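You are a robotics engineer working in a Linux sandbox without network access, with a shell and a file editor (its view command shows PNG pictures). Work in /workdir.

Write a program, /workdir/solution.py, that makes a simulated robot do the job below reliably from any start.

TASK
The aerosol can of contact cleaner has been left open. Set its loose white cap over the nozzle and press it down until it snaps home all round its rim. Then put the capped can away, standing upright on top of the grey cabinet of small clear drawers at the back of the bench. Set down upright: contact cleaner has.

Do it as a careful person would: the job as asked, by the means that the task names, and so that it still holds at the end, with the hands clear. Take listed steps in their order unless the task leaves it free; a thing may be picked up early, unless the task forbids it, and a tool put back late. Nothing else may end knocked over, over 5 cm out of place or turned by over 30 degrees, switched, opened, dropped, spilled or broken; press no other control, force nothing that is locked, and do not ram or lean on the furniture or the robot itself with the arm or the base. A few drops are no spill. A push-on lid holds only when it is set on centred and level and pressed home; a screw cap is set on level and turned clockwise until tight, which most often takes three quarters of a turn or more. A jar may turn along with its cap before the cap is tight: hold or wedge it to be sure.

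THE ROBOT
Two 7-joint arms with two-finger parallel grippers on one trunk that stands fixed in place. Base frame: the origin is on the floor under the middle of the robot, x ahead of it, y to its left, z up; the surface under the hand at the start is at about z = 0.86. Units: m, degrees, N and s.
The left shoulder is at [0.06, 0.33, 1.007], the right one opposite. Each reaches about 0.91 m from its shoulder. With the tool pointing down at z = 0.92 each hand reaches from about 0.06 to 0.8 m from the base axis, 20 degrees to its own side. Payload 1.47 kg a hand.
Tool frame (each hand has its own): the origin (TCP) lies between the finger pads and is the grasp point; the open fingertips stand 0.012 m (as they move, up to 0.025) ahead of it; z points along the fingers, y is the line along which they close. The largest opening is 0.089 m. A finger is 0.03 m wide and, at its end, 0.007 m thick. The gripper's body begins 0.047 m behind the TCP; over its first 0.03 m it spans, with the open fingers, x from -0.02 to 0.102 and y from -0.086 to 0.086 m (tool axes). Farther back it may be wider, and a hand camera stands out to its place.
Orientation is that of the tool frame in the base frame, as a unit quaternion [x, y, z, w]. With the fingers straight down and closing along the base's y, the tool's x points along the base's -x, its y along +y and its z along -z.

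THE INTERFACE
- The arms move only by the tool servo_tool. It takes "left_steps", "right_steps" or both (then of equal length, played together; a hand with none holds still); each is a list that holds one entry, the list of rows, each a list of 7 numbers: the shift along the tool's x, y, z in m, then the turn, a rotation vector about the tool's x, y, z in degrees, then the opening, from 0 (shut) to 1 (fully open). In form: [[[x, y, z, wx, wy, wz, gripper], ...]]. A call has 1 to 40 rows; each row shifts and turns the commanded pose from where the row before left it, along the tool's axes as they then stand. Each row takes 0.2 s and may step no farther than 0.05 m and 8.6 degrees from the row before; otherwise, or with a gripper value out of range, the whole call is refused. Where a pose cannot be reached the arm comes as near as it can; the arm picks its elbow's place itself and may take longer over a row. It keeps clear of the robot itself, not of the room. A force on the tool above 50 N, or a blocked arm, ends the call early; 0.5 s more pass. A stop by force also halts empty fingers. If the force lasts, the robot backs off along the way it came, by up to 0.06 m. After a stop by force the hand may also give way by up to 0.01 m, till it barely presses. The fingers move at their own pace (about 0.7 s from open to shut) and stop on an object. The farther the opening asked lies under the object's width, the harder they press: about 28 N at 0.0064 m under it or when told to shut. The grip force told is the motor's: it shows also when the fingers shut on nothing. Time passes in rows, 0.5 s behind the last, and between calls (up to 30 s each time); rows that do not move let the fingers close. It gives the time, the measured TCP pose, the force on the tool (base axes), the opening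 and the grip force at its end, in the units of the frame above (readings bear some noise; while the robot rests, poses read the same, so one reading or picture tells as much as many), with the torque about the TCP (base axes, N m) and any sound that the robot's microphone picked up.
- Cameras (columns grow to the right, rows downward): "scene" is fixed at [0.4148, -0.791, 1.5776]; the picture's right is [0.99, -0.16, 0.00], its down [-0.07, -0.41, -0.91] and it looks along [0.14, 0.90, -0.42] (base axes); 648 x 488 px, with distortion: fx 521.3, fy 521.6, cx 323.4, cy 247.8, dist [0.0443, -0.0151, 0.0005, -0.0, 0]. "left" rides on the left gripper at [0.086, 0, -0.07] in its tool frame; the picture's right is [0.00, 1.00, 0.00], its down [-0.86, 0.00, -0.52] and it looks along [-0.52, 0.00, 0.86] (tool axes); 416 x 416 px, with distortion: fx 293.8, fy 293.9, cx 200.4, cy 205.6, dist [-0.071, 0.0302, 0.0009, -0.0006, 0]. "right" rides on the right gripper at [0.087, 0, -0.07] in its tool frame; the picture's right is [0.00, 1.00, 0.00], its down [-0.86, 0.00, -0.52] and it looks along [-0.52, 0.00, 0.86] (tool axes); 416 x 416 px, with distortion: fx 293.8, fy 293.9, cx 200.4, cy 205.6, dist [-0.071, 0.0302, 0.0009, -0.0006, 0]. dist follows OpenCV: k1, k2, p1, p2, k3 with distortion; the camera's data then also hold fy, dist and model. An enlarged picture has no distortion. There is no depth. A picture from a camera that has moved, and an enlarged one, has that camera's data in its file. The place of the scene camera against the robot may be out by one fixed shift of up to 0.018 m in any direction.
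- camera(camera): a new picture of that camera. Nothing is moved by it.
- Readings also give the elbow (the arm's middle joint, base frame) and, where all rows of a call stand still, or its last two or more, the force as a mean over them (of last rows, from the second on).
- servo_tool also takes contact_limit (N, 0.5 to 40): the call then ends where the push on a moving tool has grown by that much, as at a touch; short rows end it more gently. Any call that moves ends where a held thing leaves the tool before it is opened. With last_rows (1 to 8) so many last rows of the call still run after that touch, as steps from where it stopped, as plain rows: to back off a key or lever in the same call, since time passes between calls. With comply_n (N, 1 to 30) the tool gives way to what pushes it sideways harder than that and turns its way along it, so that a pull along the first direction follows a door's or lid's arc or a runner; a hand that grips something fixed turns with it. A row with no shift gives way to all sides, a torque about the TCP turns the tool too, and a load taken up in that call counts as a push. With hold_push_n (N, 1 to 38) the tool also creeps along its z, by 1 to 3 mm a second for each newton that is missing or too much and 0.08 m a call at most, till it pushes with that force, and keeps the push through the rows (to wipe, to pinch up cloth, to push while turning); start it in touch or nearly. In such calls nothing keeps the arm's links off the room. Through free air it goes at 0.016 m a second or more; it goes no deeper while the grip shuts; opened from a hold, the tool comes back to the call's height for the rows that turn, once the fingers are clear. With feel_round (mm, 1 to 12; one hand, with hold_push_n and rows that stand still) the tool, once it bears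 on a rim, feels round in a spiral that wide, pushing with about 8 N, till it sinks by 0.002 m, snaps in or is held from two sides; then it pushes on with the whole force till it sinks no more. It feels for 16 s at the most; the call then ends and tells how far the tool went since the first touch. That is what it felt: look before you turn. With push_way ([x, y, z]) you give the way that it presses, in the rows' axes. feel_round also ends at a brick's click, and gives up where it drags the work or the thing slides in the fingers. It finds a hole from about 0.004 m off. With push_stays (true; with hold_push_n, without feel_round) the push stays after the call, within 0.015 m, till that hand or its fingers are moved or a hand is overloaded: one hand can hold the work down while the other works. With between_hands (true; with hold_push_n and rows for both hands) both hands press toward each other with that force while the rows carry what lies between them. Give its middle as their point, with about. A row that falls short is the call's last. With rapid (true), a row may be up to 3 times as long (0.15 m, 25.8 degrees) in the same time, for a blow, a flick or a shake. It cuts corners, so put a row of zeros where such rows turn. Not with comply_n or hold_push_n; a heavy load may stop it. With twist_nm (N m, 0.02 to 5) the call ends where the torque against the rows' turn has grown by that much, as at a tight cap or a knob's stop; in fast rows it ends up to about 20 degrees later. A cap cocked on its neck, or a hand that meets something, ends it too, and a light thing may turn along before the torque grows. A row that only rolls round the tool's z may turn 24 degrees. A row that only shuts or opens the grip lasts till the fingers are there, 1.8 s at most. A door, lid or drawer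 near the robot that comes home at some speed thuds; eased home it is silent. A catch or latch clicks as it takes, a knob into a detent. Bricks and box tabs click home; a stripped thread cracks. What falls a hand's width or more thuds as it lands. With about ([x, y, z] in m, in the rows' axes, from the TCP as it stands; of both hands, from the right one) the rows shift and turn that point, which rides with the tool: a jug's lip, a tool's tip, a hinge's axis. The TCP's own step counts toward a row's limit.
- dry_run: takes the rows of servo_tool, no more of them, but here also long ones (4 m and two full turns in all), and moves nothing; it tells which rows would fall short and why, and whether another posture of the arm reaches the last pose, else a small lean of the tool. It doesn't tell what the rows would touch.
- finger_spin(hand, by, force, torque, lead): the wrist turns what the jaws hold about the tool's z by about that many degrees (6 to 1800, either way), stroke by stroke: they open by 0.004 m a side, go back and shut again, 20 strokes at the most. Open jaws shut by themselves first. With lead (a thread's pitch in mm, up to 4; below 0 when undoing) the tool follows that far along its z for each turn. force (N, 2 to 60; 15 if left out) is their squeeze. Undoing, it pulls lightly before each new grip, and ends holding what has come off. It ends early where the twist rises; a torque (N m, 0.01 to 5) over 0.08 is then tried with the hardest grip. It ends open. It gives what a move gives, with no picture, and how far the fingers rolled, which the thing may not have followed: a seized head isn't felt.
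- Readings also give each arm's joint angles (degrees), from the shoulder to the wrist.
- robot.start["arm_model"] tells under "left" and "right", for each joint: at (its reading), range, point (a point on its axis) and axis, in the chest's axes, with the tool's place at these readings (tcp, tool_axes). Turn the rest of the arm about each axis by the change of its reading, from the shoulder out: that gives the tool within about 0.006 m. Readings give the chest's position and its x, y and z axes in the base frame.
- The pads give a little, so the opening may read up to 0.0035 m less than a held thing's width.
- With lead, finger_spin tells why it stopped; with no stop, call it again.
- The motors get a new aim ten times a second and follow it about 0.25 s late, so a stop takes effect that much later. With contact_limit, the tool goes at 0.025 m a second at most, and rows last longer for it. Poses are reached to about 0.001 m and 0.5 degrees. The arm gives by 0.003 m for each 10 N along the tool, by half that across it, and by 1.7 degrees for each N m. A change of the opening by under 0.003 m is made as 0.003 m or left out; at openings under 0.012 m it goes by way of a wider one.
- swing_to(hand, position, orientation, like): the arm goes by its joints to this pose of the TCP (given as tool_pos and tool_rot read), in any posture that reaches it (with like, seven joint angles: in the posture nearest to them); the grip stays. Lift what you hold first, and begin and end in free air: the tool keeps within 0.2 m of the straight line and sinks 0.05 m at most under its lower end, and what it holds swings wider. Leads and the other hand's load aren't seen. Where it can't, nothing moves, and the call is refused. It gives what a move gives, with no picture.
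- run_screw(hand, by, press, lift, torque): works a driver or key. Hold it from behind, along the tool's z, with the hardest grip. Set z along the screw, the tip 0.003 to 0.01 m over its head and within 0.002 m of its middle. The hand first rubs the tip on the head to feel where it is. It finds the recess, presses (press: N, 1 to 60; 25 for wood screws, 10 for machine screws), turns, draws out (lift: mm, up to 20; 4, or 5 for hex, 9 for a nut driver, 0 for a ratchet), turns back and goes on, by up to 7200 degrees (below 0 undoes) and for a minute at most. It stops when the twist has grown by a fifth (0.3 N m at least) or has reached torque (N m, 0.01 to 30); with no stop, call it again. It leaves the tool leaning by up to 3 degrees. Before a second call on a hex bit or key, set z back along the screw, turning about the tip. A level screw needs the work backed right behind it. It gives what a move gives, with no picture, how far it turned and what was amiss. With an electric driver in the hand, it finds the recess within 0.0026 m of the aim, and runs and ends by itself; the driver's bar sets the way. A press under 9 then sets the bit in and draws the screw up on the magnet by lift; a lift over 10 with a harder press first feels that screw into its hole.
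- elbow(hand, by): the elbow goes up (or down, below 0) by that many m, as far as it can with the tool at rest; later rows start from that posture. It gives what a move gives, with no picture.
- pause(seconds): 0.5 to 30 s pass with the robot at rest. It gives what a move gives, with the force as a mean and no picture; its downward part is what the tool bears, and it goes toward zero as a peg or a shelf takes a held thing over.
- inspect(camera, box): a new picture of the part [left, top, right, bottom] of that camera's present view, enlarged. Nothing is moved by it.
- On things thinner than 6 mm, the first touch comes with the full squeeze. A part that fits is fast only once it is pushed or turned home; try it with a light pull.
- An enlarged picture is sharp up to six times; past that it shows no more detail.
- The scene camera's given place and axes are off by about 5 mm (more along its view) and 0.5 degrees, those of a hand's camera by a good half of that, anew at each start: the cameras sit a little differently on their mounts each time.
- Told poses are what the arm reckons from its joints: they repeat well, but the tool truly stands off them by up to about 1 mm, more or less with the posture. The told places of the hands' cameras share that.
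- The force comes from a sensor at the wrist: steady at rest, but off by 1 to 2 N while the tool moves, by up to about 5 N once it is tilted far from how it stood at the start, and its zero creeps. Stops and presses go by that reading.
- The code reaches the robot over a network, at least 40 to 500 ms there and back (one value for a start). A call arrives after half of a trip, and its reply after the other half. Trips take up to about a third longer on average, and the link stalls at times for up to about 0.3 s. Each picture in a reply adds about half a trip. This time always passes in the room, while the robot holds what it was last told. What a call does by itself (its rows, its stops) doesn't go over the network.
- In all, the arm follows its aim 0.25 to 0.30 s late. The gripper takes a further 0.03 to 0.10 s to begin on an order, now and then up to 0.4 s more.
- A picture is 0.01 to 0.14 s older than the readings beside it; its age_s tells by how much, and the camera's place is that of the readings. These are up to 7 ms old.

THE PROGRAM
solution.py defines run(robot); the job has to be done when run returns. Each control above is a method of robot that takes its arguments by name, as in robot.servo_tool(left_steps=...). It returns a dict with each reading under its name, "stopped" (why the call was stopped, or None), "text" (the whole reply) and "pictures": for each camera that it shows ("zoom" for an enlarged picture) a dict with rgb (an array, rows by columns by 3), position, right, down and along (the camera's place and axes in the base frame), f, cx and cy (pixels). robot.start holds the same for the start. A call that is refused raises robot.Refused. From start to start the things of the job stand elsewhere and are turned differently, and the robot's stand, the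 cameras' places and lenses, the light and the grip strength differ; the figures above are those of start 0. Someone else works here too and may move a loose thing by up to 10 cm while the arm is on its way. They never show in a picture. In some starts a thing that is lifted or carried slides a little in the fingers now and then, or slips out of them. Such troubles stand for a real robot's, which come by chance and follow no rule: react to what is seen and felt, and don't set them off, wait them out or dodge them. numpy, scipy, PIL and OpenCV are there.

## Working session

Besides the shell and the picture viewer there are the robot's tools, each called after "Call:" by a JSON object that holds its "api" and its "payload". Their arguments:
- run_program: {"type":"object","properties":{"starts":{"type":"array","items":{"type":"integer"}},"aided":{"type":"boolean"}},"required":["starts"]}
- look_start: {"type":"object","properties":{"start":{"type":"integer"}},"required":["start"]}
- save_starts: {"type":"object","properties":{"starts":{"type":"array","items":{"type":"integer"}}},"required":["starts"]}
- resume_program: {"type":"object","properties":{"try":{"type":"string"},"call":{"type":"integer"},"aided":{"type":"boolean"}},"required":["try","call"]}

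Start 0 reads:
time: 0.0
left_tool_pos: [0.2937, 0.1271, 1.3602]
left_tool_rot: [0.0, 1.0, 0.0, 0.0]
left_ft_force: [0.0, 0.0, 0.0]
left_wrist_torque: [0.0, 0.0, 0.0]
left_width: 0.089
left_grip_force: 0.0
left_joint angles: [32.9, 3.3, 9.2, 37.5, -0.8, 139.3, -138.6]
left_elbow: [0.113, 0.286, 1.2971]
right_tool_pos: [0.295, -0.1253, 1.3594]
right_tool_rot: [0.0, 1.0, 0.0, 0.0]
right_ft_force: [0.0, 0.0, 0.0]
right_wrist_torque: [0.0, 0.0, 0.0]
right_width: 0.089
right_grip_force: 0.2
right_joint angles: [39.9, 3.7, 1.4, 36.9, -0.1, 139.4, -138.8]
right_elbow: [0.1138, -0.283, 1.2961]
chest position: [-0.0001, 0.0001, 1.007]
chest axes: [[1.0, 0.0, 0.0], [0.0, 1.0, 0.0], [0.0, 0.0, 1.0]]
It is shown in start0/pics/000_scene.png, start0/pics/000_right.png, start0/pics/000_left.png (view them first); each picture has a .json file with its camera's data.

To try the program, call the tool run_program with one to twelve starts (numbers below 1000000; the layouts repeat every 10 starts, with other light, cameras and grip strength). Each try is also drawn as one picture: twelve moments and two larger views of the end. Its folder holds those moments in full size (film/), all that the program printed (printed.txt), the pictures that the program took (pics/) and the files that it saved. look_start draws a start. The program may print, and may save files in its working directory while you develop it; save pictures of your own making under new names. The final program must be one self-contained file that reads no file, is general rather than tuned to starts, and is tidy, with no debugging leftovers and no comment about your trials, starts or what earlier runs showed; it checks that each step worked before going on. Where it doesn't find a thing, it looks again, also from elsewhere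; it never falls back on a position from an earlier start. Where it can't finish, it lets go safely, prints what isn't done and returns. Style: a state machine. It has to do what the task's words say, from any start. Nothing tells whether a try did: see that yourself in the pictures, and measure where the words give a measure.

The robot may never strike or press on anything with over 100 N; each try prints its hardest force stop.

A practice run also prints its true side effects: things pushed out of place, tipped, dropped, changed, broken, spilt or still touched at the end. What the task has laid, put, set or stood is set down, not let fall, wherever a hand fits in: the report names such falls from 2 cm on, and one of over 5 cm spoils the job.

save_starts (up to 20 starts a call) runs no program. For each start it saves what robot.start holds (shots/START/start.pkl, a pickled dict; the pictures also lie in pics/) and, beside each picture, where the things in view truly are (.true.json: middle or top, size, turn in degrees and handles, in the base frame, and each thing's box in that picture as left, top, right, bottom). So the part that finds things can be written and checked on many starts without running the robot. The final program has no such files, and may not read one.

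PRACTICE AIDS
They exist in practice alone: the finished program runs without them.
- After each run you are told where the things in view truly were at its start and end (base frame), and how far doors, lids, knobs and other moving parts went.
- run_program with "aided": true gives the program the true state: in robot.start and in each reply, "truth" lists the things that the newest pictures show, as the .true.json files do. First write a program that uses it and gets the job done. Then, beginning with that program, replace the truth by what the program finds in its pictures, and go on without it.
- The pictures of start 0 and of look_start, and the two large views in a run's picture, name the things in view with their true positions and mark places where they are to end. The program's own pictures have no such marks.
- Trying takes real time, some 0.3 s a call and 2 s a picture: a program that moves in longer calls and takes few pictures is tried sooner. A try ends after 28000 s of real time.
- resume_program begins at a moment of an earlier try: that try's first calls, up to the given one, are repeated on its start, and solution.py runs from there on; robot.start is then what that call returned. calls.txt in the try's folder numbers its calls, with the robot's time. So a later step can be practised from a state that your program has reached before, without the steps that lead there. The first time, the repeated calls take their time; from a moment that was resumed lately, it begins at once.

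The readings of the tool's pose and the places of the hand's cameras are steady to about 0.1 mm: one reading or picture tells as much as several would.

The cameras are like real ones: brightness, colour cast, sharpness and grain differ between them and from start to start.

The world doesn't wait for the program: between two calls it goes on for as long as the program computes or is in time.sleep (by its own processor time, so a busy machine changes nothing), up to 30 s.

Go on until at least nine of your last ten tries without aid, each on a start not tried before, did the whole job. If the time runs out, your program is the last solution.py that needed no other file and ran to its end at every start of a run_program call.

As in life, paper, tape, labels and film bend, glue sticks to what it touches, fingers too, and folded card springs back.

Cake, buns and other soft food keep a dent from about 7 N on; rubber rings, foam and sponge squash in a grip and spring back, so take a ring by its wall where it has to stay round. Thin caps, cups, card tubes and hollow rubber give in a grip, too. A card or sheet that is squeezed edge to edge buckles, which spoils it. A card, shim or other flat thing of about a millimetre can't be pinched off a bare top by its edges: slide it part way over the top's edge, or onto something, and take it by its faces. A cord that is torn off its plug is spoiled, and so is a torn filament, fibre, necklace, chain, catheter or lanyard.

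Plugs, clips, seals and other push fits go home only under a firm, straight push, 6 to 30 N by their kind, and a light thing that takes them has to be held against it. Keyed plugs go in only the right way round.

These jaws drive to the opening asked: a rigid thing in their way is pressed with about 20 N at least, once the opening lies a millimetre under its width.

```bash
cd /workdir; ls -laR . | head -50; cat start0/pics/*.json; nproc; python3 -V; python3 -c "import cv2, scipy, numpy; print(cv2.__version__, scipy.__version__, numpy.__version__)"
```

```text
.:
total 16
drwxr-xr-x  4 agent agent 4096 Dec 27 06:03 .
drwxr-xr-x 22 root  root  4096 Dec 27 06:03 ..
drwxr-xr-x  2 agent agent 4096 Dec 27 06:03 pics
drwxr-xr-x  3 agent agent 4096 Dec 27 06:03 start0

./pics:
total 8
drwxr-xr-x 2 agent agent 4096 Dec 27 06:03 .
drwxr-xr-x 4 agent agent 4096 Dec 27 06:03 ..

./start0:
total 12
drwxr-xr-x 3 agent agent 4096 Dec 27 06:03 .
drwxr-xr-x 4 agent agent 4096 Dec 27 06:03 ..
drwxr-xr-x 2 agent agent 4096 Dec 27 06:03 pics

./start0/pics:
total 988
drwxr-xr-x 2 agent agent   4096 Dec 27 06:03 .
drwxr-xr-x 3 agent agent   4096 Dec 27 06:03 ..
-rw-r--r-- 1 agent agent    271 Jan  1  1970 000_left.json
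-rw-r--r-- 1 agent agent 247231 Jan  1  1970 000_left.png
-rw-r--r-- 1 agent agent    273 Jan  1  1970 000_right.json
-rw-r--r-- 1 agent agent 258057 Jan  1  1970 000_right.png
-rw-r--r-- 1 agent agent    272 Jan  1  1970 000_scene.json
-rw-r--r-- 1 agent agent 476459 Jan  1  1970 000_scene.png
{"position": [0.2068, 0.1273, 1.43], "right": [0.0018, 1.0, -0.0011], "down": [0.8557, -0.001, 0.5174], "along": [0.5174, -0.002, -0.8557], "f": 293.8, "cx": 200.4, "cy": 205.6, "fy": 293.9, "dist": [-0.071, 0.0302, 0.0009, -0.0006, 0], "model": "radial", "age_s": 0.039}{"position": [0.2082, -0.1251, 1.4293], "right": [0.0004, 1.0, -0.0006], "down": [0.8564, -0.0, 0.5162], "along": [0.5162, -0.0007, -0.8565], "f": 293.8, "cx": 200.4, "cy": 205.6, "fy": 293.9, "dist": [-0.071, 0.0302, 0.0009, -0.0006, 0], "model": "radial", "age_s": 0.016}{"position": [0.4148, -0.791, 1.5776], "right": [0.9873, -0.159, 0.0], "down": [-0.0664, -0.4125, -0.9085], "along": [0.1444, 0.897, -0.4178], "f": 521.3, "cx": 323.4, "cy": 247.8, "fy": 521.6, "dist": [0.0443, -0.0151, 0.0005, -0.0, 0], "model": "radial", "age_s": 0.067}2
Python 3.13.15
4.12.0 1.16.1 2.3.5
```

View /workdir/start0/pics/000_scene.png

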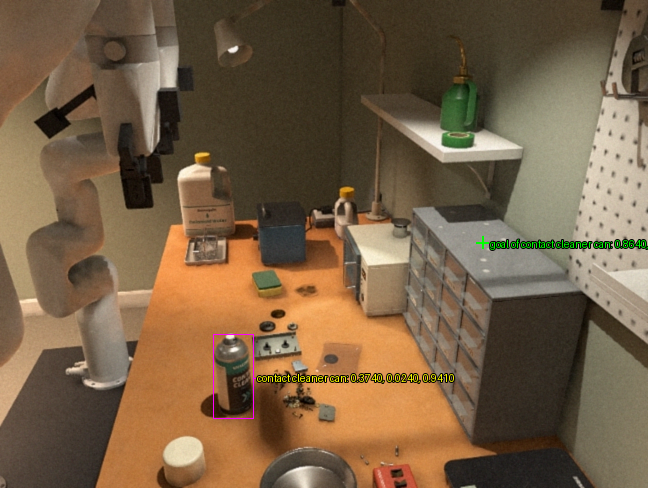

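View /workdir/start0/pics/000_right.png

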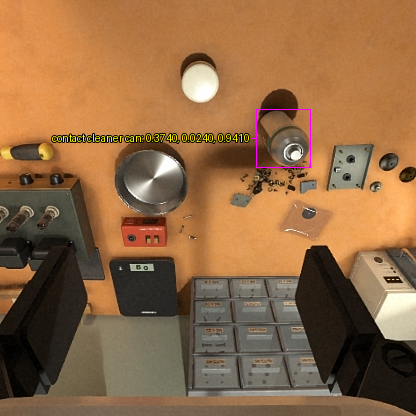

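View /workdir/start0/pics/000_left.png

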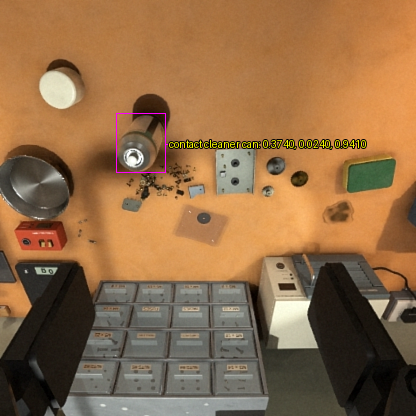

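Call:
{"api": "save_starts", "payload": {"starts": [0,1,2,3,4,5,6,7,8,9,10,11,12,13,14,15,16,17,18,19]}}

```text
shots/0: start.pkl, pics/000_scene.true.json, pics/000_right.true.json, pics/000_left.true.json
shots/1: start.pkl, pics/000_scene.true.json, pics/000_right.true.json, pics/000_left.true.json
shots/2: start.pkl, pics/000_scene.true.json, pics/000_right.true.json, pics/000_left.true.json
shots/3: start.pkl, pics/000_scene.true.json, pics/000_right.true.json, pics/000_left.true.json
shots/4: start.pkl, pics/000_scene.true.json, pics/000_right.true.json, pics/000_left.true.json
shots/5: start.pkl, pics/000_scene.true.json, pics/000_right.true.json, pics/000_left.true.json
shots/6: start.pkl, pics/000_scene.true.json, pics/000_right.true.json, pics/000_left.true.json
shots/7: start.pkl, pics/000_scene.true.json, pics/000_right.true.json, pics/000_left.true.json
shots/8: start.pkl, pics/000_scene.true.json, pics/000_right.true.json, pics/000_left.true.json
shots/9: start.pkl, pics/000_scene.true.json, pics/000_right.true.json, pics/000_left.true.json
shots/10: start.pkl, pics/000_scene.true.json, pics/000_right.true.json, pics/000_left.true.json
shots/11: start.pkl, pics/000_scene.true.json, pics/000_right.true.json, pics/000_left.true.json
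shots/12: start.pkl, pics/000_scene.true.json, pics/000_right.true.json, pics/000_left.true.json
shots/13: start.pkl, pics/000_scene.true.json, pics/000_right.true.json, pics/000_left.true.json
shots/14: start.pkl, pics/000_scene.true.json, pics/000_right.true.json, pics/000_left.true.json
shots/15: start.pkl, pics/000_scene.true.json, pics/000_right.true.json, pics/000_left.true.json
shots/16: start.pkl, pics/000_scene.true.json, pics/000_right.true.json, pics/000_left.true.json
shots/17: start.pkl, pics/000_scene.true.json, pics/000_right.true.json, pics/000_left.true.json
shots/18: start.pkl, pics/000_scene.true.json, pics/000_right.true.json, pics/000_left.true.json
shots/19: start.pkl, pics/000_scene.true.json, pics/000_right.true.json, pics/000_left.true.json
```

```bash
cd /workdir; ls -R shots/0; for f in shots/0/pics/*.true.json; do echo $f; cat $f; echo; done; python3 -c "
import pickle, numpy as np
s=pickle.load(open('shots/0/start.pkl','rb'))
for k,v in s.items():
    if k=='pictures':
        for c,p in v.items():
            print(c,{a:(b.shape if hasattr(b,'shape') and np.size(b)>10 else b) for a,b in p.items()})
    else: print(k, repr(v))
"
```

```text
shots/0:
pics
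start.pkl

shots/0/pics:
000_left.json
000_left.png
000_left.true.json
000_right.json
000_right.png
000_right.true.json
000_scene.json
000_scene.png
000_scene.true.json
shots/0/pics/000_left.true.json
{"time_s": 0.0, "things": [{"name": "contact cleaner can", "centre": [0.374, 0.024, 0.941], "size": [0.066, 0.066, 0.162], "yaw": 51.0, "tilt": 0, "foot_top_z": [0.86, 1.021], "box": [116, 113, 165, 172]}, {"name": "small parts cabinet top", "top": [0.864, 0.055, 1.16], "size": [0.388, 0.148], "yaw": -90.0}]}
shots/0/pics/000_right.true.json
{"time_s": 0.0, "things": [{"name": "contact cleaner can", "centre": [0.374, 0.024, 0.941], "size": [0.066, 0.066, 0.162], "yaw": 51.0, "tilt": 0, "foot_top_z": [0.86, 1.021], "box": [256, 109, 310, 167]}, {"name": "small parts cabinet top", "top": [0.864, 0.055, 1.16], "size": [0.388, 0.148], "yaw": -90.0}]}
shots/0/pics/000_scene.true.json
{"time_s": 0.0, "things": [{"name": "contact cleaner can", "centre": [0.374, 0.024, 0.941], "size": [0.066, 0.066, 0.162], "yaw": 51.0, "tilt": 0, "foot_top_z": [0.86, 1.021], "box": [213, 334, 253, 418]}, {"name": "small parts cabinet top", "top": [0.864, 0.055, 1.16], "size": [0.388, 0.148], "yaw": -90.0}]}
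stopped None
text 'time: 0.0\nleft_tool_pos: [0.2937, 0.1271, 1.3602]\nleft_tool_rot: [0.0, 1.0, 0.0, 0.0]\nleft_ft_force: [0.0, 0.0, 0.0]\nleft_wrist_torque: [0.0, 0.0, 0.0]\nleft_width: 0.089\nleft_grip_force: 0.0\nleft_joint angles: [32.9, 3.3, 9.2, 37.5, -0.8, 139.3, -138.6]\nleft_elbow: [0.113, 0.286, 1.2971]\nright_tool_pos: [0.295, -0.1253, 1.3594]\nright_tool_rot: [0.0, 1.0, 0.0, 0.0]\nright_ft_force: [0.0, 0.0, 0.0]\nright_wrist_torque: [0.0, 0.0, 0.0]\nright_width: 0.089\nright_grip_force: 0.2\nright_joint angles: [39.9, 3.7, 1.4, 36.9, -0.1, 139.4, -138.8]\nright_elbow: [0.1138, -0.283, 1.2961]\nchest position: [-0.0001, 0.0001, 1.007]\nchest axes: [[1.0, 0.0, 0.0], [0.0, 1.0, 0.0], [0.0, 0.0, 1.0]]'
time 0.0
left_tool_pos [0.2937, 0.1271, 1.3602]
left_tool_rot [0.0, 1.0, 0.0, 0.0]
left_ft_force [0.0, 0.0, 0.0]
left_wrist_torque [0.0, 0.0, 0.0]
left_width 0.089
left_grip_force 0.0
left_joint angles [32.9, 3.3, 9.2, 37.5, -0.8, 139.3, -138.6]
left_elbow [0.113, 0.286, 1.2971]
right_tool_pos [0.295, -0.1253, 1.3594]
right_tool_rot [0.0, 1.0, 0.0, 0.0]
right_ft_force [0.0, 0.0, 0.0]
right_wrist_torque [0.0, 0.0, 0.0]
right_width 0.089
right_grip_force 0.2
right_joint angles [39.9, 3.7, 1.4, 36.9, -0.1, 139.4, -138.8]
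right_elbow [0.1138, -0.283, 1.2961]
chest position [-0.0001, 0.0001, 1.007]
chest axes [[1.0, 0.0, 0.0], [0.0, 1.0, 0.0], [0.0, 0.0, 1.0]]
scene {'position': array([ 0.4148, -0.791 ,  1.5776]), 'right': array([ 0.9873, -0.159 ,  0.    ]), 'down': array([-0.0664, -0.4125, -0.9085]), 'along': array([ 0.1444,  0.897 , -0.4178]), 'f': 521.3, 'cx': 323.4, 'cy': 247.8, 'fy': 521.6, 'dist': array([ 0.0443, -0.0151,  0.0005, -0.    ,  0.    ]), 'model': 'radial', 'age_s': 0.067, 'rgb': (488, 648, 3)}
right {'position': array([ 0.2082, -0.1251,  1.4293]), 'right': array([ 4.e-04,  1.e+00, -6.e-04]), 'down': array([ 0.8564, -0.    ,  0.5162]), 'along': array([ 5.162e-01, -7.000e-04, -8.565e-01]), 'f': 293.8, 'cx': 200.4, 'cy': 205.6, 'fy': 293.9, 'dist': array([-0.071 ,  0.0302,  0.0009, -0.0006,  0.    ]), 'model': 'radial', 'age_s': 0.016, 'rgb': (416, 416, 3)}
left {'position': array([0.2068, 0.1273, 1.43  ]), 'right': array([ 0.0018,  1.    , -0.0011]), 'down': array([ 0.8557, -0.001 ,  0.5174]), 'along': array([ 0.5174, -0.002 , -0.8557]), 'f': 293.8, 'cx': 200.4, 'cy': 205.6, 'fy': 293.9, 'dist': array([-0.071 ,  0.0302,  0.0009, -0.0006,  0.    ]), 'model': 'radial', 'age_s': 0.039, 'rgb': (416, 416, 3)}
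arm_model {'left': {'at': [32.86, 3.26, 9.25, 37.47, -0.8, 139.26, -138.55], 'range': [[-175.0, 175.0], [-116.0, 118.0], [-175.0, 175.0], [-3.0, 181.0], [-175.0, 175.0], [-95.0, 178.0], [-175.0, 175.0]], 'point': [[0.06, 0.33, 0.0], [0.06, 0.33, 0.0], [0.074, 0.321, 0.2925], [0.1129, 0.2858, 0.2896], [0.2369, 0.1776, 0.5998], [0.2369, 0.1776, 0.5998], [0.2938, 0.1272, 0.5029]], 'axis': [[0.0, 0.0, -1.0], [0.5426, 0.84, 0.0], [-0.0478, 0.0309, -0.9984], [0.6703, 0.742, -0.0091], [-0.4884, 0.4319, -0.7582], [0.6625, 0.7491, -0.0001], [-0.0006, 0.0006, 1.0]], 'slides': [False, False, False, False, False, False, False], 'tcp': [0.2939, 0.1271, 0.3531], 'tool_axes': [[-1.0, 0.0007, -0.0006], [0.0007, 1.0, -0.0006], [0.0006, -0.0006, -1.0]]}, 'right': {'at': [39.9, 3.73, 1.42, 36.94, -0.14, 139.37, -138.85], 'range': [[-175.0, 175.0], [-116.0, 118.0], [-175.0, 175.0], [-3.0, 181.0], [-175.0, 175.0], [-95.0, 178.0], [-175.0, 175.0]], 'point': [[0.06, -0.33, 0.0], [0.06, -0.33, 0.0], [0.0746, -0.3178, 0.2924], [0.114, -0.2832, 0.289], [0.2378, -0.175, 0.5993], [0.2378, -0.175, 0.5993], [0.2949, -0.125, 0.5022]], 'axis': [[0.0, 0.0, 1.0], [-0.6414, 0.7672, 0.0], [0.0499, 0.0417, 0.9979], [-0.6601, 0.7512, 0.0016], [0.4903, 0.4293, 0.7585], [-0.6587, 0.7524, 0.0], [-0.0004, -0.0004, -1.0]], 'slides': [False, False, False, False, False, False, False], 'tcp': [0.2949, -0.1251, 0.3524], 'tool_axes': [[-1.0, -0.0009, 0.0004], [-0.0009, 1.0, -0.0004], [-0.0004, -0.0004, -1.0]]}}
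```

```bash
cd /workdir; for i in $(seq 0 19); do echo "== $i"; cat shots/$i/pics/000_scene.true.json; echo; done; python3 -c "
import pickle, numpy as np
for i in range(20):
    s=pickle.load(open(f'shots/{i}/start.pkl','rb'))
    print(i,s['left_tool_pos'],s['right_tool_pos'],s['chest position'], s['pictures']['scene']['position'], s['pictures']['scene']['along'], s['pictures']['scene']['f'], s['pictures']['left']['f'],s['pictures']['right']['f'])
"
```

```text
== 0
{"time_s": 0.0, "things": [{"name": "contact cleaner can", "centre": [0.374, 0.024, 0.941], "size": [0.066, 0.066, 0.162], "yaw": 51.0, "tilt": 0, "foot_top_z": [0.86, 1.021], "box": [213, 334, 253, 418]}, {"name": "small parts cabinet top", "top": [0.864, 0.055, 1.16], "size": [0.388, 0.148], "yaw": -90.0}]}
== 1
{"time_s": 0.0, "things": [{"name": "contact cleaner can", "centre": [0.249, 0.077, 0.941], "size": [0.066, 0.066, 0.162], "yaw": -129.0, "tilt": 0, "foot_top_z": [0.86, 1.021], "box": [202, 351, 236, 437]}, {"name": "small parts cabinet top", "top": [0.864, 0.105, 1.16], "size": [0.388, 0.148], "yaw": -90.0}]}
== 2
{"time_s": 0.0, "things": [{"name": "contact cleaner can", "centre": [0.218, 0.051, 0.941], "size": [0.066, 0.066, 0.162], "yaw": -70.0, "tilt": 0, "foot_top_z": [0.86, 1.021], "box": [206, 317, 239, 393]}, {"name": "small parts cabinet top", "top": [0.864, 0.055, 1.16], "size": [0.388, 0.148], "yaw": -90.0}]}
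== 3
{"time_s": 0.0, "things": [{"name": "contact cleaner can", "centre": [0.394, 0.059, 0.941], "size": [0.066, 0.066, 0.162], "yaw": -10.0, "tilt": 0, "foot_top_z": [0.86, 1.021], "box": [284, 317, 314, 394]}, {"name": "small parts cabinet top", "top": [0.864, 0.055, 1.16], "size": [0.388, 0.148], "yaw": -90.0}, {"name": "drive pulley", "centre": [0.45, 0.285, 0.867], "size": [0.039, 0.039, 0.014], "yaw": -90.0, "tilt": 0, "foot_top_z": [0.86, 0.874], "box": [344, 335, 360, 345]}, {"name": "brass gear", "centre": [0.48, 0.34, 0.866], "size": [0.037, 0.037, 0.012], "yaw": -90.0, "tilt": 0, "foot_top_z": [0.86, 0.872], "box": [362, 327, 377, 336]}, {"name": "sponge", "centre": [0.46, 0.48, 0.876], "corners": [[0.497, 0.441, 0.863], [0.482, 0.529, 0.863], [0.423, 0.519, 0.863], [0.438, 0.431, 0.877]], "top_z": 0.892, "box": [362, 290, 388, 316]}, {"name": "nylon pinion", "centre": [0.51, 0.275, 0.866], "size": [0.026, 0.026, 0.013], "yaw": -90.0, "tilt": 0, "foot_top_z": [0.86, 0.873], "box": [370, 340, 380, 349]}, {"name": "stripped tape transport", "centre": [0.465, 0.2, 0.868], "size": [0.08, 0.104, 0.016], "yaw": -87.0, "tilt": 0, "foot_top_z": [0.86, 0.876], "box": [323, 344, 374, 371]}]}
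== 4
{"time_s": 0.0, "things": [{"name": "contact cleaner can", "centre": [0.192, -0.016, 0.941], "size": [0.066, 0.066, 0.162], "yaw": 11.0, "tilt": 0, "foot_top_z": [0.86, 1.021], "box": [165, 337, 203, 421]}, {"name": "small parts cabinet top", "top": [0.864, 0.005, 1.16], "size": [0.388, 0.148], "yaw": -90.0}, {"name": "sponge", "centre": [0.46, 0.43, 0.876], "corners": [[0.497, 0.391, 0.863], [0.482, 0.479, 0.863], [0.423, 0.469, 0.863], [0.438, 0.381, 0.877]], "top_z": 0.892, "box": [345, 321, 369, 345]}, {"name": "drive pulley", "centre": [0.45, 0.235, 0.867], "size": [0.039, 0.039, 0.014], "yaw": -90.0, "tilt": 0, "foot_top_z": [0.86, 0.874], "box": [328, 363, 345, 374]}, {"name": "brass gear", "centre": [0.48, 0.29, 0.866], "size": [0.037, 0.037, 0.012], "yaw": -90.0, "tilt": 0, "foot_top_z": [0.86, 0.872], "box": [345, 356, 361, 365]}, {"name": "nylon pinion", "centre": [0.51, 0.225, 0.866], "size": [0.026, 0.026, 0.013], "yaw": -90.0, "tilt": 0, "foot_top_z": [0.86, 0.873], "box": [354, 369, 366, 378]}, {"name": "stripped tape transport", "centre": [0.465, 0.15, 0.868], "size": [0.08, 0.104, 0.016], "yaw": -87.0, "tilt": 0, "foot_top_z": [0.86, 0.876], "box": [307, 373, 359, 400]}, {"name": "bath lid", "centre": [0.518, 0.66, 0.992], "handles": [[0.47, 0.66, 1.017]], "moves": "turns", "axis": [0.0, 1.0, 0.0], "pivot": [0.594, 0.66, 0.991], "now": -0.0, "shut_open": [0.0, 100.0], "box": [363, 259, 417, 283]}]}
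== 5
{"time_s": 0.0, "things": [{"name": "contact cleaner can", "centre": [0.379, 0.041, 0.941], "size": [0.066, 0.066, 0.162], "yaw": 22.0, "tilt": 0, "foot_top_z": [0.86, 1.021], "box": [373, 372, 417, 482]}, {"name": "small parts cabinet top", "top": [0.864, 0.055, 1.16], "size": [0.388, 0.148], "yaw": -90.0}]}
== 6
{"time_s": 0.0, "things": [{"name": "contact cleaner can", "centre": [0.238, -0.008, 0.941], "size": [0.066, 0.066, 0.162], "yaw": 32.0, "tilt": 0, "foot_top_z": [0.86, 1.021], "box": [181, 322, 218, 400]}, {"name": "small parts cabinet top", "top": [0.864, 0.005, 1.16], "size": [0.388, 0.148], "yaw": -90.0}, {"name": "sponge", "centre": [0.46, 0.43, 0.876], "corners": [[0.497, 0.391, 0.863], [0.482, 0.479, 0.863], [0.423, 0.469, 0.863], [0.438, 0.381, 0.877]], "top_z": 0.892, "box": [320, 293, 343, 317]}, {"name": "drive pulley", "centre": [0.45, 0.235, 0.867], "size": [0.039, 0.039, 0.014], "yaw": -90.0, "tilt": 0, "foot_top_z": [0.86, 0.874], "box": [310, 336, 325, 346]}, {"name": "brass gear", "centre": [0.48, 0.29, 0.866], "size": [0.037, 0.037, 0.012], "yaw": -90.0, "tilt": 0, "foot_top_z": [0.86, 0.872], "box": [324, 327, 339, 336]}, {"name": "nylon pinion", "centre": [0.51, 0.225, 0.866], "size": [0.026, 0.026, 0.013], "yaw": -90.0, "tilt": 0, "foot_top_z": [0.86, 0.873], "box": [335, 341, 345, 348]}, {"name": "stripped tape transport", "centre": [0.465, 0.15, 0.868], "size": [0.08, 0.104, 0.016], "yaw": -87.0, "tilt": 0, "foot_top_z": [0.86, 0.876], "box": [293, 346, 340, 370]}, {"name": "bath lid", "centre": [0.518, 0.66, 0.992], "handles": [[0.47, 0.66, 1.017]], "moves": "turns", "axis": [0.0, 1.0, 0.0], "pivot": [0.594, 0.66, 0.991], "now": -0.0, "shut_open": [0.0, 100.0], "box": [334, 234, 381, 256]}]}
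== 7
{"time_s": 0.0, "things": [{"name": "contact cleaner can", "centre": [0.257, 0.133, 0.941], "size": [0.066, 0.066, 0.162], "yaw": 84.0, "tilt": 0, "foot_top_z": [0.86, 1.021], "box": [224, 334, 257, 415]}, {"name": "small parts cabinet top", "top": [0.864, 0.105, 1.16], "size": [0.388, 0.148], "yaw": -90.0}, {"name": "input valve", "centre": [0.535, -0.38, 0.954], "size": [0.019, 0.019, 0.061], "yaw": -90.0, "tilt": 0, "foot_top_z": [0.924, 0.985]}, {"name": "driver valve", "centre": [0.535, -0.435, 0.96], "size": [0.021, 0.021, 0.073], "yaw": -90.0, "tilt": 0, "foot_top_z": [0.924, 0.997]}, {"name": "output valve", "centre": [0.535, -0.49, 0.969], "size": [0.025, 0.025, 0.091], "yaw": -90.0, "tilt": 0, "foot_top_z": [0.924, 1.015]}, {"name": "input selector", "centre": [0.475, -0.37, 0.891], "handles": [[0.472, -0.37, 0.891]], "moves": "turns", "axis": [1.0, 0.0, 0.0], "pivot": [0.483, -0.37, 0.891], "now": -55.0, "shut_open": [-55.0, 55.0]}, {"name": "volume knob", "centre": [0.475, -0.435, 0.891], "handles": [[0.472, -0.435, 0.891]], "moves": "turns", "axis": [1.0, 0.0, 0.0], "pivot": [0.483, -0.435, 0.891], "now": -135.0, "shut_open": [-135.0, 135.0]}, {"name": "flat screwdriver", "centre": [0.425, -0.48, 0.875], "size": [0.214, 0.034, 0.031], "yaw": -87.0, "tilt": 0, "foot_top_z": [0.86, 0.891], "handles": [[0.422, -0.42, 0.875]]}, {"name": "felt oil applicator", "centre": [0.23, -0.51, 0.886], "size": [0.032, 0.032, 0.052], "yaw": -90.0, "tilt": 0, "foot_top_z": [0.86, 0.912]}, {"name": "screw dish", "centre": [0.485, -0.17, 0.881], "size": [0.15, 0.146, 0.042], "yaw": -90.0, "tilt": 0, "foot_top_z": [0.86, 0.902], "box": [237, 468, 338, 497]}, {"name": "tin of oiled felt", "centre": [0.33, -0.555, 0.866], "size": [0.07, 0.07, 0.012], "yaw": -90.0, "tilt": 0,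 "foot_top_z": [0.86, 0.872]}, {"name": "lid", "centre": [0.29, -0.07, 0.883], "size": [0.066, 0.066, 0.046], "yaw": -90.0, "tilt": 0, "foot_top_z": [0.86, 0.905], "box": [186, 430, 225, 473]}, {"name": "valve amplifier", "centre": [0.579, -0.48, 0.924], "size": [0.3, 0.192, 0.128], "yaw": -90.0, "tilt": 0, "foot_top_z": [0.86, 0.988]}, {"name": "red terminal thumb nut", "centre": [0.52, -0.605, 0.935], "size": [0.014, 0.014, 0.016], "yaw": -90.0, "tilt": 0, "foot_top_z": [0.927, 0.943]}, {"name": "dummy load", "centre": [0.542, -0.59, 0.928], "size": [0.04, 0.057, 0.013], "yaw": -90.0, "tilt": 0, "foot_top_z": [0.922, 0.935]}]}
== 8
{"time_s": 0.0, "things": [{"name": "contact cleaner can", "centre": [0.276, 0.081, 0.941], "size": [0.066, 0.066, 0.162], "yaw": -67.0, "tilt": 0, "foot_top_z": [0.86, 1.021], "box": [217, 321, 252, 396]}, {"name": "small parts cabinet top", "top": [0.864, 0.105, 1.16], "size": [0.388, 0.148], "yaw": -90.0}]}
== 9
{"time_s": 0.0, "things": [{"name": "contact cleaner can", "centre": [0.353, 0.06, 0.941], "size": [0.066, 0.066, 0.162], "yaw": 89.0, "tilt": 0, "foot_top_z": [0.86, 1.021], "box": [246, 325, 276, 400]}, {"name": "small parts cabinet top", "top": [0.864, 0.055, 1.16], "size": [0.388, 0.148], "yaw": -90.0}, {"name": "drive pulley", "centre": [0.45, 0.285, 0.867], "size": [0.039, 0.039, 0.014], "yaw": -90.0, "tilt": 0, "foot_top_z": [0.86, 0.874], "box": [301, 344, 315, 353]}, {"name": "brass gear", "centre": [0.48, 0.34, 0.866], "size": [0.037, 0.037, 0.012], "yaw": -90.0, "tilt": 0, "foot_top_z": [0.86, 0.872], "box": [313, 336, 326, 344]}, {"name": "sponge", "centre": [0.46, 0.48, 0.876], "corners": [[0.497, 0.441, 0.863], [0.482, 0.529, 0.863], [0.423, 0.519, 0.863], [0.438, 0.431, 0.877]], "top_z": 0.892, "box": [303, 310, 326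, 329]}, {"name": "nylon pinion", "centre": [0.51, 0.275, 0.866], "size": [0.026, 0.026, 0.013], "yaw": -90.0, "tilt": 0, "foot_top_z": [0.86, 0.873], "box": [325, 346, 335, 353]}, {"name": "stripped tape transport", "centre": [0.465, 0.2, 0.868], "size": [0.08, 0.104, 0.016], "yaw": -87.0, "tilt": 0, "foot_top_z": [0.86, 0.876], "box": [292, 353, 333, 372]}]}
== 10
{"time_s": 0.0, "things": [{"name": "contact cleaner can", "centre": [0.374, 0.024, 0.941], "size": [0.066, 0.066, 0.162], "yaw": 51.0, "tilt": 0, "foot_top_z": [0.86, 1.021], "box": [248, 327, 281, 405]}, {"name": "small parts cabinet top", "top": [0.864, 0.055, 1.16], "size": [0.388, 0.148], "yaw": -90.0}]}
== 11
{"time_s": 0.0, "things": [{"name": "contact cleaner can", "centre": [0.249, 0.077, 0.941], "size": [0.066, 0.066, 0.162], "yaw": -129.0, "tilt": 0, "foot_top_z": [0.86, 1.021], "box": [203, 314, 239, 386]}, {"name": "small parts cabinet top", "top": [0.864, 0.105, 1.16], "size": [0.388, 0.148], "yaw": -90.0}]}
== 12
{"time_s": 0.0, "things": [{"name": "contact cleaner can", "centre": [0.218, 0.051, 0.941], "size": [0.066, 0.066, 0.162], "yaw": -70.0, "tilt": 0, "foot_top_z": [0.86, 1.021], "box": [187, 318, 223, 393]}, {"name": "small parts cabinet top", "top": [0.864, 0.055, 1.16], "size": [0.388, 0.148], "yaw": -90.0}, {"name": "drive pulley", "centre": [0.45, 0.285, 0.867], "size": [0.039, 0.039, 0.014], "yaw": -90.0, "tilt": 0, "foot_top_z": [0.86, 0.874], "box": [326, 339, 341, 349]}, {"name": "brass gear", "centre": [0.48, 0.34, 0.866], "size": [0.037, 0.037, 0.012], "yaw": -90.0, "tilt": 0, "foot_top_z": [0.86, 0.872], "box": [342, 332, 357, 341]}, {"name": "sponge", "centre": [0.46, 0.48, 0.876], "corners": [[0.497, 0.441, 0.863], [0.482, 0.529, 0.863], [0.423, 0.519, 0.863], [0.438, 0.431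, 0.877]], "top_z": 0.892, "box": [341, 296, 365, 320]}, {"name": "nylon pinion", "centre": [0.51, 0.275, 0.866], "size": [0.026, 0.026, 0.013], "yaw": -90.0, "tilt": 0, "foot_top_z": [0.86, 0.873], "box": [350, 345, 361, 354]}, {"name": "stripped tape transport", "centre": [0.465, 0.2, 0.868], "size": [0.08, 0.104, 0.016], "yaw": -87.0, "tilt": 0, "foot_top_z": [0.86, 0.876], "box": [305, 349, 354, 376]}]}
== 13
{"time_s": 0.0, "things": [{"name": "contact cleaner can", "centre": [0.394, 0.059, 0.941], "size": [0.066, 0.066, 0.162], "yaw": -10.0, "tilt": 0, "foot_top_z": [0.86, 1.021], "box": [350, 367, 394, 475]}, {"name": "small parts cabinet top", "top": [0.864, 0.055, 1.16], "size": [0.388, 0.148], "yaw": -90.0}, {"name": "drive pulley", "centre": [0.45, 0.285, 0.867], "size": [0.039, 0.039, 0.014], "yaw": -90.0, "tilt": 0, "foot_top_z": [0.86, 0.874]}, {"name": "brass gear", "centre": [0.48, 0.34, 0.866], "size": [0.037, 0.037, 0.012], "yaw": -90.0, "tilt": 0, "foot_top_z": [0.86, 0.872]}, {"name": "sponge", "centre": [0.46, 0.48, 0.876], "corners": [[0.497, 0.441, 0.863], [0.482, 0.529, 0.863], [0.423, 0.519, 0.863], [0.438, 0.431, 0.877]], "top_z": 0.892}, {"name": "nylon pinion", "centre": [0.51, 0.275, 0.866], "size": [0.026, 0.026, 0.013], "yaw": -90.0, "tilt": 0, "foot_top_z": [0.86, 0.873]}, {"name": "stripped tape transport", "centre": [0.465, 0.2, 0.868], "size": [0.08, 0.104, 0.016], "yaw": -87.0, "tilt": 0, "foot_top_z": [0.86, 0.876], "box": [284, 491, 356, 496]}]}
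== 14
{"time_s": 0.0, "things": [{"name": "contact cleaner can", "centre": [0.192, -0.016, 0.941], "size": [0.066, 0.066, 0.162], "yaw": 11.0, "tilt": 0, "foot_top_z": [0.86, 1.021], "box": [164, 334, 201, 419]}, {"name": "small parts cabinet top", "top": [0.864, 0.005, 1.16], "size": [0.388, 0.148], "yaw": -90.0}, {"name": "sponge", "centre": [0.46, 0.43, 0.876], "corners": [[0.497, 0.391, 0.863], [0.482, 0.479, 0.863], [0.423, 0.469, 0.863], [0.438, 0.381, 0.877]], "top_z": 0.892, "box": [275, 306, 303, 328]}, {"name": "drive pulley", "centre": [0.45, 0.235, 0.867], "size": [0.039, 0.039, 0.014], "yaw": -90.0, "tilt": 0, "foot_top_z": [0.86, 0.874], "box": [287, 342, 301, 351]}, {"name": "brass gear", "centre": [0.48, 0.29, 0.866], "size": [0.037, 0.037, 0.012], "yaw": -90.0, "tilt": 0, "foot_top_z": [0.86, 0.872], "box": [296, 334, 309, 342]}, {"name": "nylon pinion", "centre": [0.51, 0.225, 0.866], "size": [0.026, 0.026, 0.013], "yaw": -90.0, "tilt": 0, "foot_top_z": [0.86, 0.873], "box": [312, 343, 322, 350]}, {"name": "stripped tape transport", "centre": [0.465, 0.15, 0.868], "size": [0.08, 0.104, 0.016], "yaw": -87.0, "tilt": 0, "foot_top_z": [0.86, 0.876], "box": [281, 349, 328, 372]}, {"name": "bath lid", "centre": [0.518, 0.66, 0.992], "handles": [[0.47, 0.66, 1.017]], "moves": "turns", "axis": [0.0, 1.0, 0.0], "pivot": [0.594, 0.66, 0.991], "now": -0.0, "shut_open": [0.0, 100.0], "box": [276, 253, 323, 271]}]}
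== 15
{"time_s": 0.0, "things": [{"name": "contact cleaner can", "centre": [0.379, 0.041, 0.941], "size": [0.066, 0.066, 0.162], "yaw": 22.0, "tilt": 0, "foot_top_z": [0.86, 1.021], "box": [366, 375, 410, 481]}, {"name": "small parts cabinet top", "top": [0.864, 0.055, 1.16], "size": [0.388, 0.148], "yaw": -90.0}, {"name": "drive pulley", "centre": [0.45, 0.285, 0.867], "size": [0.039, 0.039, 0.014], "yaw": -90.0, "tilt": 0, "foot_top_z": [0.86, 0.874]}, {"name": "brass gear", "centre": [0.48, 0.34, 0.866], "size": [0.037, 0.037, 0.012], "yaw": -90.0, "tilt": 0, "foot_top_z": [0.86, 0.872]}, {"name": "sponge", "centre": [0.46, 0.48, 0.876], "corners": [[0.497, 0.441, 0.863], [0.482, 0.529, 0.863], [0.423, 0.519, 0.863], [0.438, 0.431, 0.877]], "top_z": 0.892}, {"name": "nylon pinion", "centre": [0.51, 0.275, 0.866], "size": [0.026, 0.026, 0.013], "yaw": -90.0, "tilt": 0, "foot_top_z": [0.86, 0.873]}, {"name": "stripped tape transport", "centre": [0.465, 0.2, 0.868], "size": [0.08, 0.104, 0.016], "yaw": -87.0, "tilt": 0, "foot_top_z": [0.86, 0.876], "box": [267, 482, 323, 496]}]}
== 16
{"time_s": 0.0, "things": [{"name": "contact cleaner can", "centre": [0.238, -0.008, 0.941], "size": [0.066, 0.066, 0.162], "yaw": 32.0, "tilt": 0, "foot_top_z": [0.86, 1.021], "box": [183, 330, 217, 408]}, {"name": "small parts cabinet top", "top": [0.864, 0.005, 1.16], "size": [0.388, 0.148], "yaw": -90.0}, {"name": "sponge", "centre": [0.46, 0.43, 0.876], "corners": [[0.497, 0.391, 0.863], [0.482, 0.479, 0.863], [0.423, 0.469, 0.863], [0.438, 0.381, 0.877]], "top_z": 0.892, "box": [319, 320, 340, 341]}, {"name": "drive pulley", "centre": [0.45, 0.235, 0.867], "size": [0.039, 0.039, 0.014], "yaw": -90.0, "tilt": 0, "foot_top_z": [0.86, 0.874], "box": [307, 355, 322, 364]}, {"name": "brass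 gear", "centre": [0.48, 0.29, 0.866], "size": [0.037, 0.037, 0.012], "yaw": -90.0, "tilt": 0, "foot_top_z": [0.86, 0.872], "box": [322, 349, 335, 356]}, {"name": "nylon pinion", "centre": [0.51, 0.225, 0.866], "size": [0.026, 0.026, 0.013], "yaw": -90.0, "tilt": 0, "foot_top_z": [0.86, 0.873], "box": [331, 359, 340, 366]}, {"name": "stripped tape transport", "centre": [0.465, 0.15, 0.868], "size": [0.08, 0.104, 0.016], "yaw": -87.0, "tilt": 0, "foot_top_z": [0.86, 0.876], "box": [291, 363, 336, 385]}, {"name": "bath lid", "centre": [0.518, 0.66, 0.992], "handles": [[0.47, 0.66, 1.017]], "moves": "turns", "axis": [0.0, 1.0, 0.0], "pivot": [0.594, 0.66, 0.991], "now": -0.0, "shut_open": [0.0, 100.0], "box": [332, 267, 376, 286]}]}
== 17
{"time_s": 0.0, "things": [{"name": "contact cleaner can", "centre": [0.257, 0.133, 0.941], "size": [0.066, 0.066, 0.162], "yaw": 84.0, "tilt": 0, "foot_top_z": [0.86, 1.021], "box": [240, 301, 269, 370]}, {"name": "small parts cabinet top", "top": [0.864, 0.105, 1.16], "size": [0.388, 0.148], "yaw": -90.0}, {"name": "input valve", "centre": [0.535, -0.38, 0.954], "size": [0.019, 0.019, 0.061], "yaw": -90.0, "tilt": 0, "foot_top_z": [0.924, 0.985], "box": [305, 483, 318, 496]}, {"name": "driver valve", "centre": [0.535, -0.435, 0.96], "size": [0.021, 0.021, 0.073], "yaw": -90.0, "tilt": 0, "foot_top_z": [0.924, 0.997]}, {"name": "output valve", "centre": [0.535, -0.49, 0.969], "size": [0.025, 0.025, 0.091], "yaw": -90.0, "tilt": 0, "foot_top_z": [0.924, 1.015]}, {"name": "input selector", "centre": [0.475, -0.37, 0.891], "handles": [[0.472, -0.37, 0.891]], "moves": "turns", "axis": [1.0, 0.0, 0.0], "pivot": [0.483, -0.37, 0.891], "now": -55.0, "shut_open": [-55.0, 55.0]}, {"name": "volume knob", "centre": [0.475, -0.435, 0.891], "handles":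 [[0.472, -0.435, 0.891]], "moves": "turns", "axis": [1.0, 0.0, 0.0], "pivot": [0.483, -0.435, 0.891], "now": -135.0, "shut_open": [-135.0, 135.0]}, {"name": "flat screwdriver", "centre": [0.425, -0.48, 0.875], "size": [0.214, 0.034, 0.031], "yaw": -87.0, "tilt": 0, "foot_top_z": [0.86, 0.891], "handles": [[0.422, -0.42, 0.875]]}, {"name": "felt oil applicator", "centre": [0.23, -0.51, 0.886], "size": [0.032, 0.032, 0.052], "yaw": -90.0, "tilt": 0, "foot_top_z": [0.86, 0.912]}, {"name": "screw dish", "centre": [0.485, -0.17, 0.881], "size": [0.15, 0.146, 0.042], "yaw": -90.0, "tilt": 0, "foot_top_z": [0.86, 0.902], "box": [275, 416, 354, 476]}, {"name": "tin of oiled felt", "centre": [0.33, -0.555, 0.866], "size": [0.07, 0.07, 0.012], "yaw": -90.0, "tilt": 0, "foot_top_z": [0.86, 0.872]}, {"name": "lid", "centre": [0.29, -0.07, 0.883], "size": [0.066, 0.066, 0.046], "yaw": -90.0, "tilt": 0, "foot_top_z": [0.86, 0.905], "box": [222, 387, 253, 422]}, {"name": "valve amplifier", "centre": [0.579, -0.48, 0.924], "size": [0.3, 0.192, 0.128], "yaw": -90.0, "tilt": 0, "foot_top_z": [0.86, 0.988], "box": [287, 478, 391, 496]}, {"name": "red terminal thumb nut", "centre": [0.52, -0.605, 0.935], "size": [0.014, 0.014, 0.016], "yaw": -90.0, "tilt": 0, "foot_top_z": [0.927, 0.943]}, {"name": "dummy load", "centre": [0.542, -0.59, 0.928], "size": [0.04, 0.057, 0.013], "yaw": -90.0, "tilt": 0, "foot_top_z": [0.922, 0.935]}]}
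== 18
{"time_s": 0.0, "things": [{"name": "contact cleaner can", "centre": [0.276, 0.081, 0.941], "size": [0.066, 0.066, 0.162], "yaw": -67.0, "tilt": 0, "foot_top_z": [0.86, 1.021], "box": [211, 343, 245, 426]}, {"name": "small parts cabinet top", "top": [0.864, 0.105, 1.16], "size": [0.388, 0.148], "yaw": -90.0}]}
== 19
{"time_s": 0.0, "things": [{"name": "contact cleaner can", "centre": [0.353, 0.06, 0.941], "size": [0.066, 0.066, 0.162], "yaw": 89.0, "tilt": 0, "foot_top_z": [0.86, 1.021], "box": [200, 331, 238, 416]}, {"name": "small parts cabinet top", "top": [0.864, 0.055, 1.16], "size": [0.388, 0.148], "yaw": -90.0}, {"name": "drive pulley", "centre": [0.45, 0.285, 0.867], "size": [0.039, 0.039, 0.014], "yaw": -90.0, "tilt": 0, "foot_top_z": [0.86, 0.874], "box": [264, 342, 280, 353]}, {"name": "brass gear", "centre": [0.48, 0.34, 0.866], "size": [0.037, 0.037, 0.012], "yaw": -90.0, "tilt": 0, "foot_top_z": [0.86, 0.872], "box": [277, 332, 292, 341]}, {"name": "sponge", "centre": [0.46, 0.48, 0.876], "corners": [[0.497, 0.441, 0.863], [0.482, 0.529, 0.863], [0.423, 0.519, 0.863], [0.438, 0.431, 0.877]], "top_z": 0.892, "box": [263, 297, 291, 323]}, {"name": "nylon pinion", "centre": [0.51, 0.275, 0.866], "size": [0.026, 0.026, 0.013], "yaw": -90.0, "tilt": 0, "foot_top_z": [0.86, 0.873], "box": [292, 344, 302, 352]}, {"name": "stripped tape transport", "centre": [0.465, 0.2, 0.868], "size": [0.08, 0.104, 0.016], "yaw": -87.0, "tilt": 0, "foot_top_z": [0.86, 0.876], "box": [255, 352, 302, 377]}]}
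0 [0.2937, 0.1271, 1.3602] [0.295, -0.1253, 1.3594] [-0.0001, 0.0001, 1.007] [ 0.4148 -0.791   1.5776] [ 0.1444  0.897  -0.4178] 521.3 293.8 293.8
1 [0.2905, 0.1355, 1.3599] [0.29, -0.134, 1.3596] [0.0001, 0.0, 1.0071] [ 0.725  -0.8031  1.3546] [-0.2805  0.952  -0.1228] 506.4 293.8 293.8
2 [0.2988, 0.1164, 1.36] [0.2737, -0.1659, 1.3598] [-0.0002, -0.0001, 1.0069] [ 0.7364 -1.1754  1.5772] [-0.2124  0.9354 -0.2829] 651.5 293.8 293.8
3 [0.3271, 0.3308, 1.2297] [0.2858, -0.1442, 1.3597] [-0.0001, -0.0001, 1.0072] [ 0.8157 -1.0798  1.6392] [-0.2818  0.8943 -0.3475] 651.5 293.8 293.8
4 [0.3278, 0.3292, 1.2292] [0.2637, -0.1818, 1.3598] [-0.0001, -0.0, 1.007] [ 0.7243 -0.8519  1.452 ] [-0.2597  0.934  -0.2454] 508.2 293.8 293.8
5 [0.294, 0.1271, 1.3599] [0.2804, -0.1552, 1.3598] [0.0001, 0.0001, 1.0071] [0.4292 0.9518 1.3637] [ 0.0584 -0.9865 -0.1531] 607.0 293.8 293.8
6 [0.3277, 0.3296, 1.2291] [0.2555, -0.1926, 1.3596] [0.0, -0.0001, 1.0071] [ 0.6227 -0.851   1.4905] [-0.1509  0.9405 -0.3045] 479.9 293.8 293.8
7 [0.2882, 0.14, 1.3601] [0.3274, -0.3307, 1.2297] [0.0001, 0.0001, 1.007] [ 0.7714 -0.8559  1.4228] [-0.311   0.9319 -0.1865] 553.6 293.8 293.8
8 [0.2911, 0.133, 1.3599] [0.2973, -0.1188, 1.3595] [0.0, -0.0, 1.0069] [ 0.756 -0.722  1.56 ] [-0.2932  0.881  -0.3712] 492.4 293.8 293.8
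9 [0.3271, 0.3298, 1.2298] [0.2775, -0.16, 1.3596] [0.0, -0.0002, 1.007] [ 0.5049 -0.8333  1.3896] [-0.0108  0.9806 -0.1958] 424.4 293.8 293.8
10 [0.2914, 0.1325, 1.3599] [0.2755, -0.1636, 1.3596] [0.0001, 0.0, 1.0071] [ 0.6552 -0.799   1.5429] [-0.1842  0.9152 -0.3584] 484.4 293.8 293.8
11 [0.2948, 0.1233, 1.3598] [0.2892, -0.1386, 1.3596] [-0.0001, 0.0001, 1.007] [ 0.7222 -0.7356  1.5899] [-0.2519  0.8796 -0.4034] 493.4 293.8 293.8
12 [0.327, 0.33, 1.2294] [0.2936, -0.1281, 1.3598] [-0.0002, 0.0001, 1.0071] [ 0.7247 -0.7859  1.5223] [-0.2606  0.9073 -0.33  ] 491.1 293.8 293.8
13 [0.327, 0.3301, 1.2295] [0.2888, -0.1389, 1.3599] [0.0, 0.0001, 1.0069] [0.3957 0.9963 1.4665] [ 0.0809 -0.9675 -0.2395] 648.1 293.8 293.8
14 [0.3272, 0.3298, 1.2296] [0.2544, -0.1954, 1.3595] [-0.0002, 0.0001, 1.007] [ 0.3106 -0.8997  1.3928] [ 0.1915  0.959  -0.2088] 458.8 293.8 293.8
15 [0.3267, 0.3293, 1.2295] [0.2943, -0.1254, 1.3596] [-0.0, 0.0, 1.007] [0.0901 0.8852 1.5337] [ 0.4038 -0.8611 -0.3088] 651.5 293.8 293.8
16 [0.327, 0.33, 1.2297] [0.2737, -0.1666, 1.3596] [0.0002, -0.0001, 1.0068] [ 0.6612 -0.8685  1.3778] [-0.1599  0.9728 -0.1677] 441.6 293.8 293.8
17 [0.2677, 0.1758, 1.3598] [0.3269, -0.3293, 1.2295] [0.0, -0.0001, 1.0071] [ 0.7549 -1.1537  1.6935] [-0.221   0.9056 -0.362 ] 651.5 293.8 293.8
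18 [0.292, 0.1322, 1.3598] [0.2998, -0.1104, 1.3592] [-0.0002, 0.0, 1.007] [ 0.6529 -0.7888  1.4282] [-0.2028  0.9544 -0.2192] 482.3 293.8 293.8
19 [0.327, 0.3299, 1.2295] [0.2939, -0.1276, 1.3593] [0.0, 0.0001, 1.007] [ 0.4919 -0.811   1.4637] [ 0.071   0.9539 -0.2915] 497.3 293.8 293.8
```

```bash
cd /workdir; mkdir -p dev view; python3 -c "
import cv2, numpy as np
for g in range(4):
    rows=[]
    for i in range(g*5,g*5+5):
        ims=[cv2.imread(f'shots/{i}/pics/000_{c}.png') for c in ['scene','left','right']]
        ims[0]=cv2.resize(ims[0],(552,416))
        r=np.hstack(ims); cv2.putText(r,str(i),(5,25),0,1,(0,255,255),2)
        rows.append(r)
    cv2.imwrite(f'view/m{g}.png',np.vstack(rows))
"
```

```text
(no output)
```

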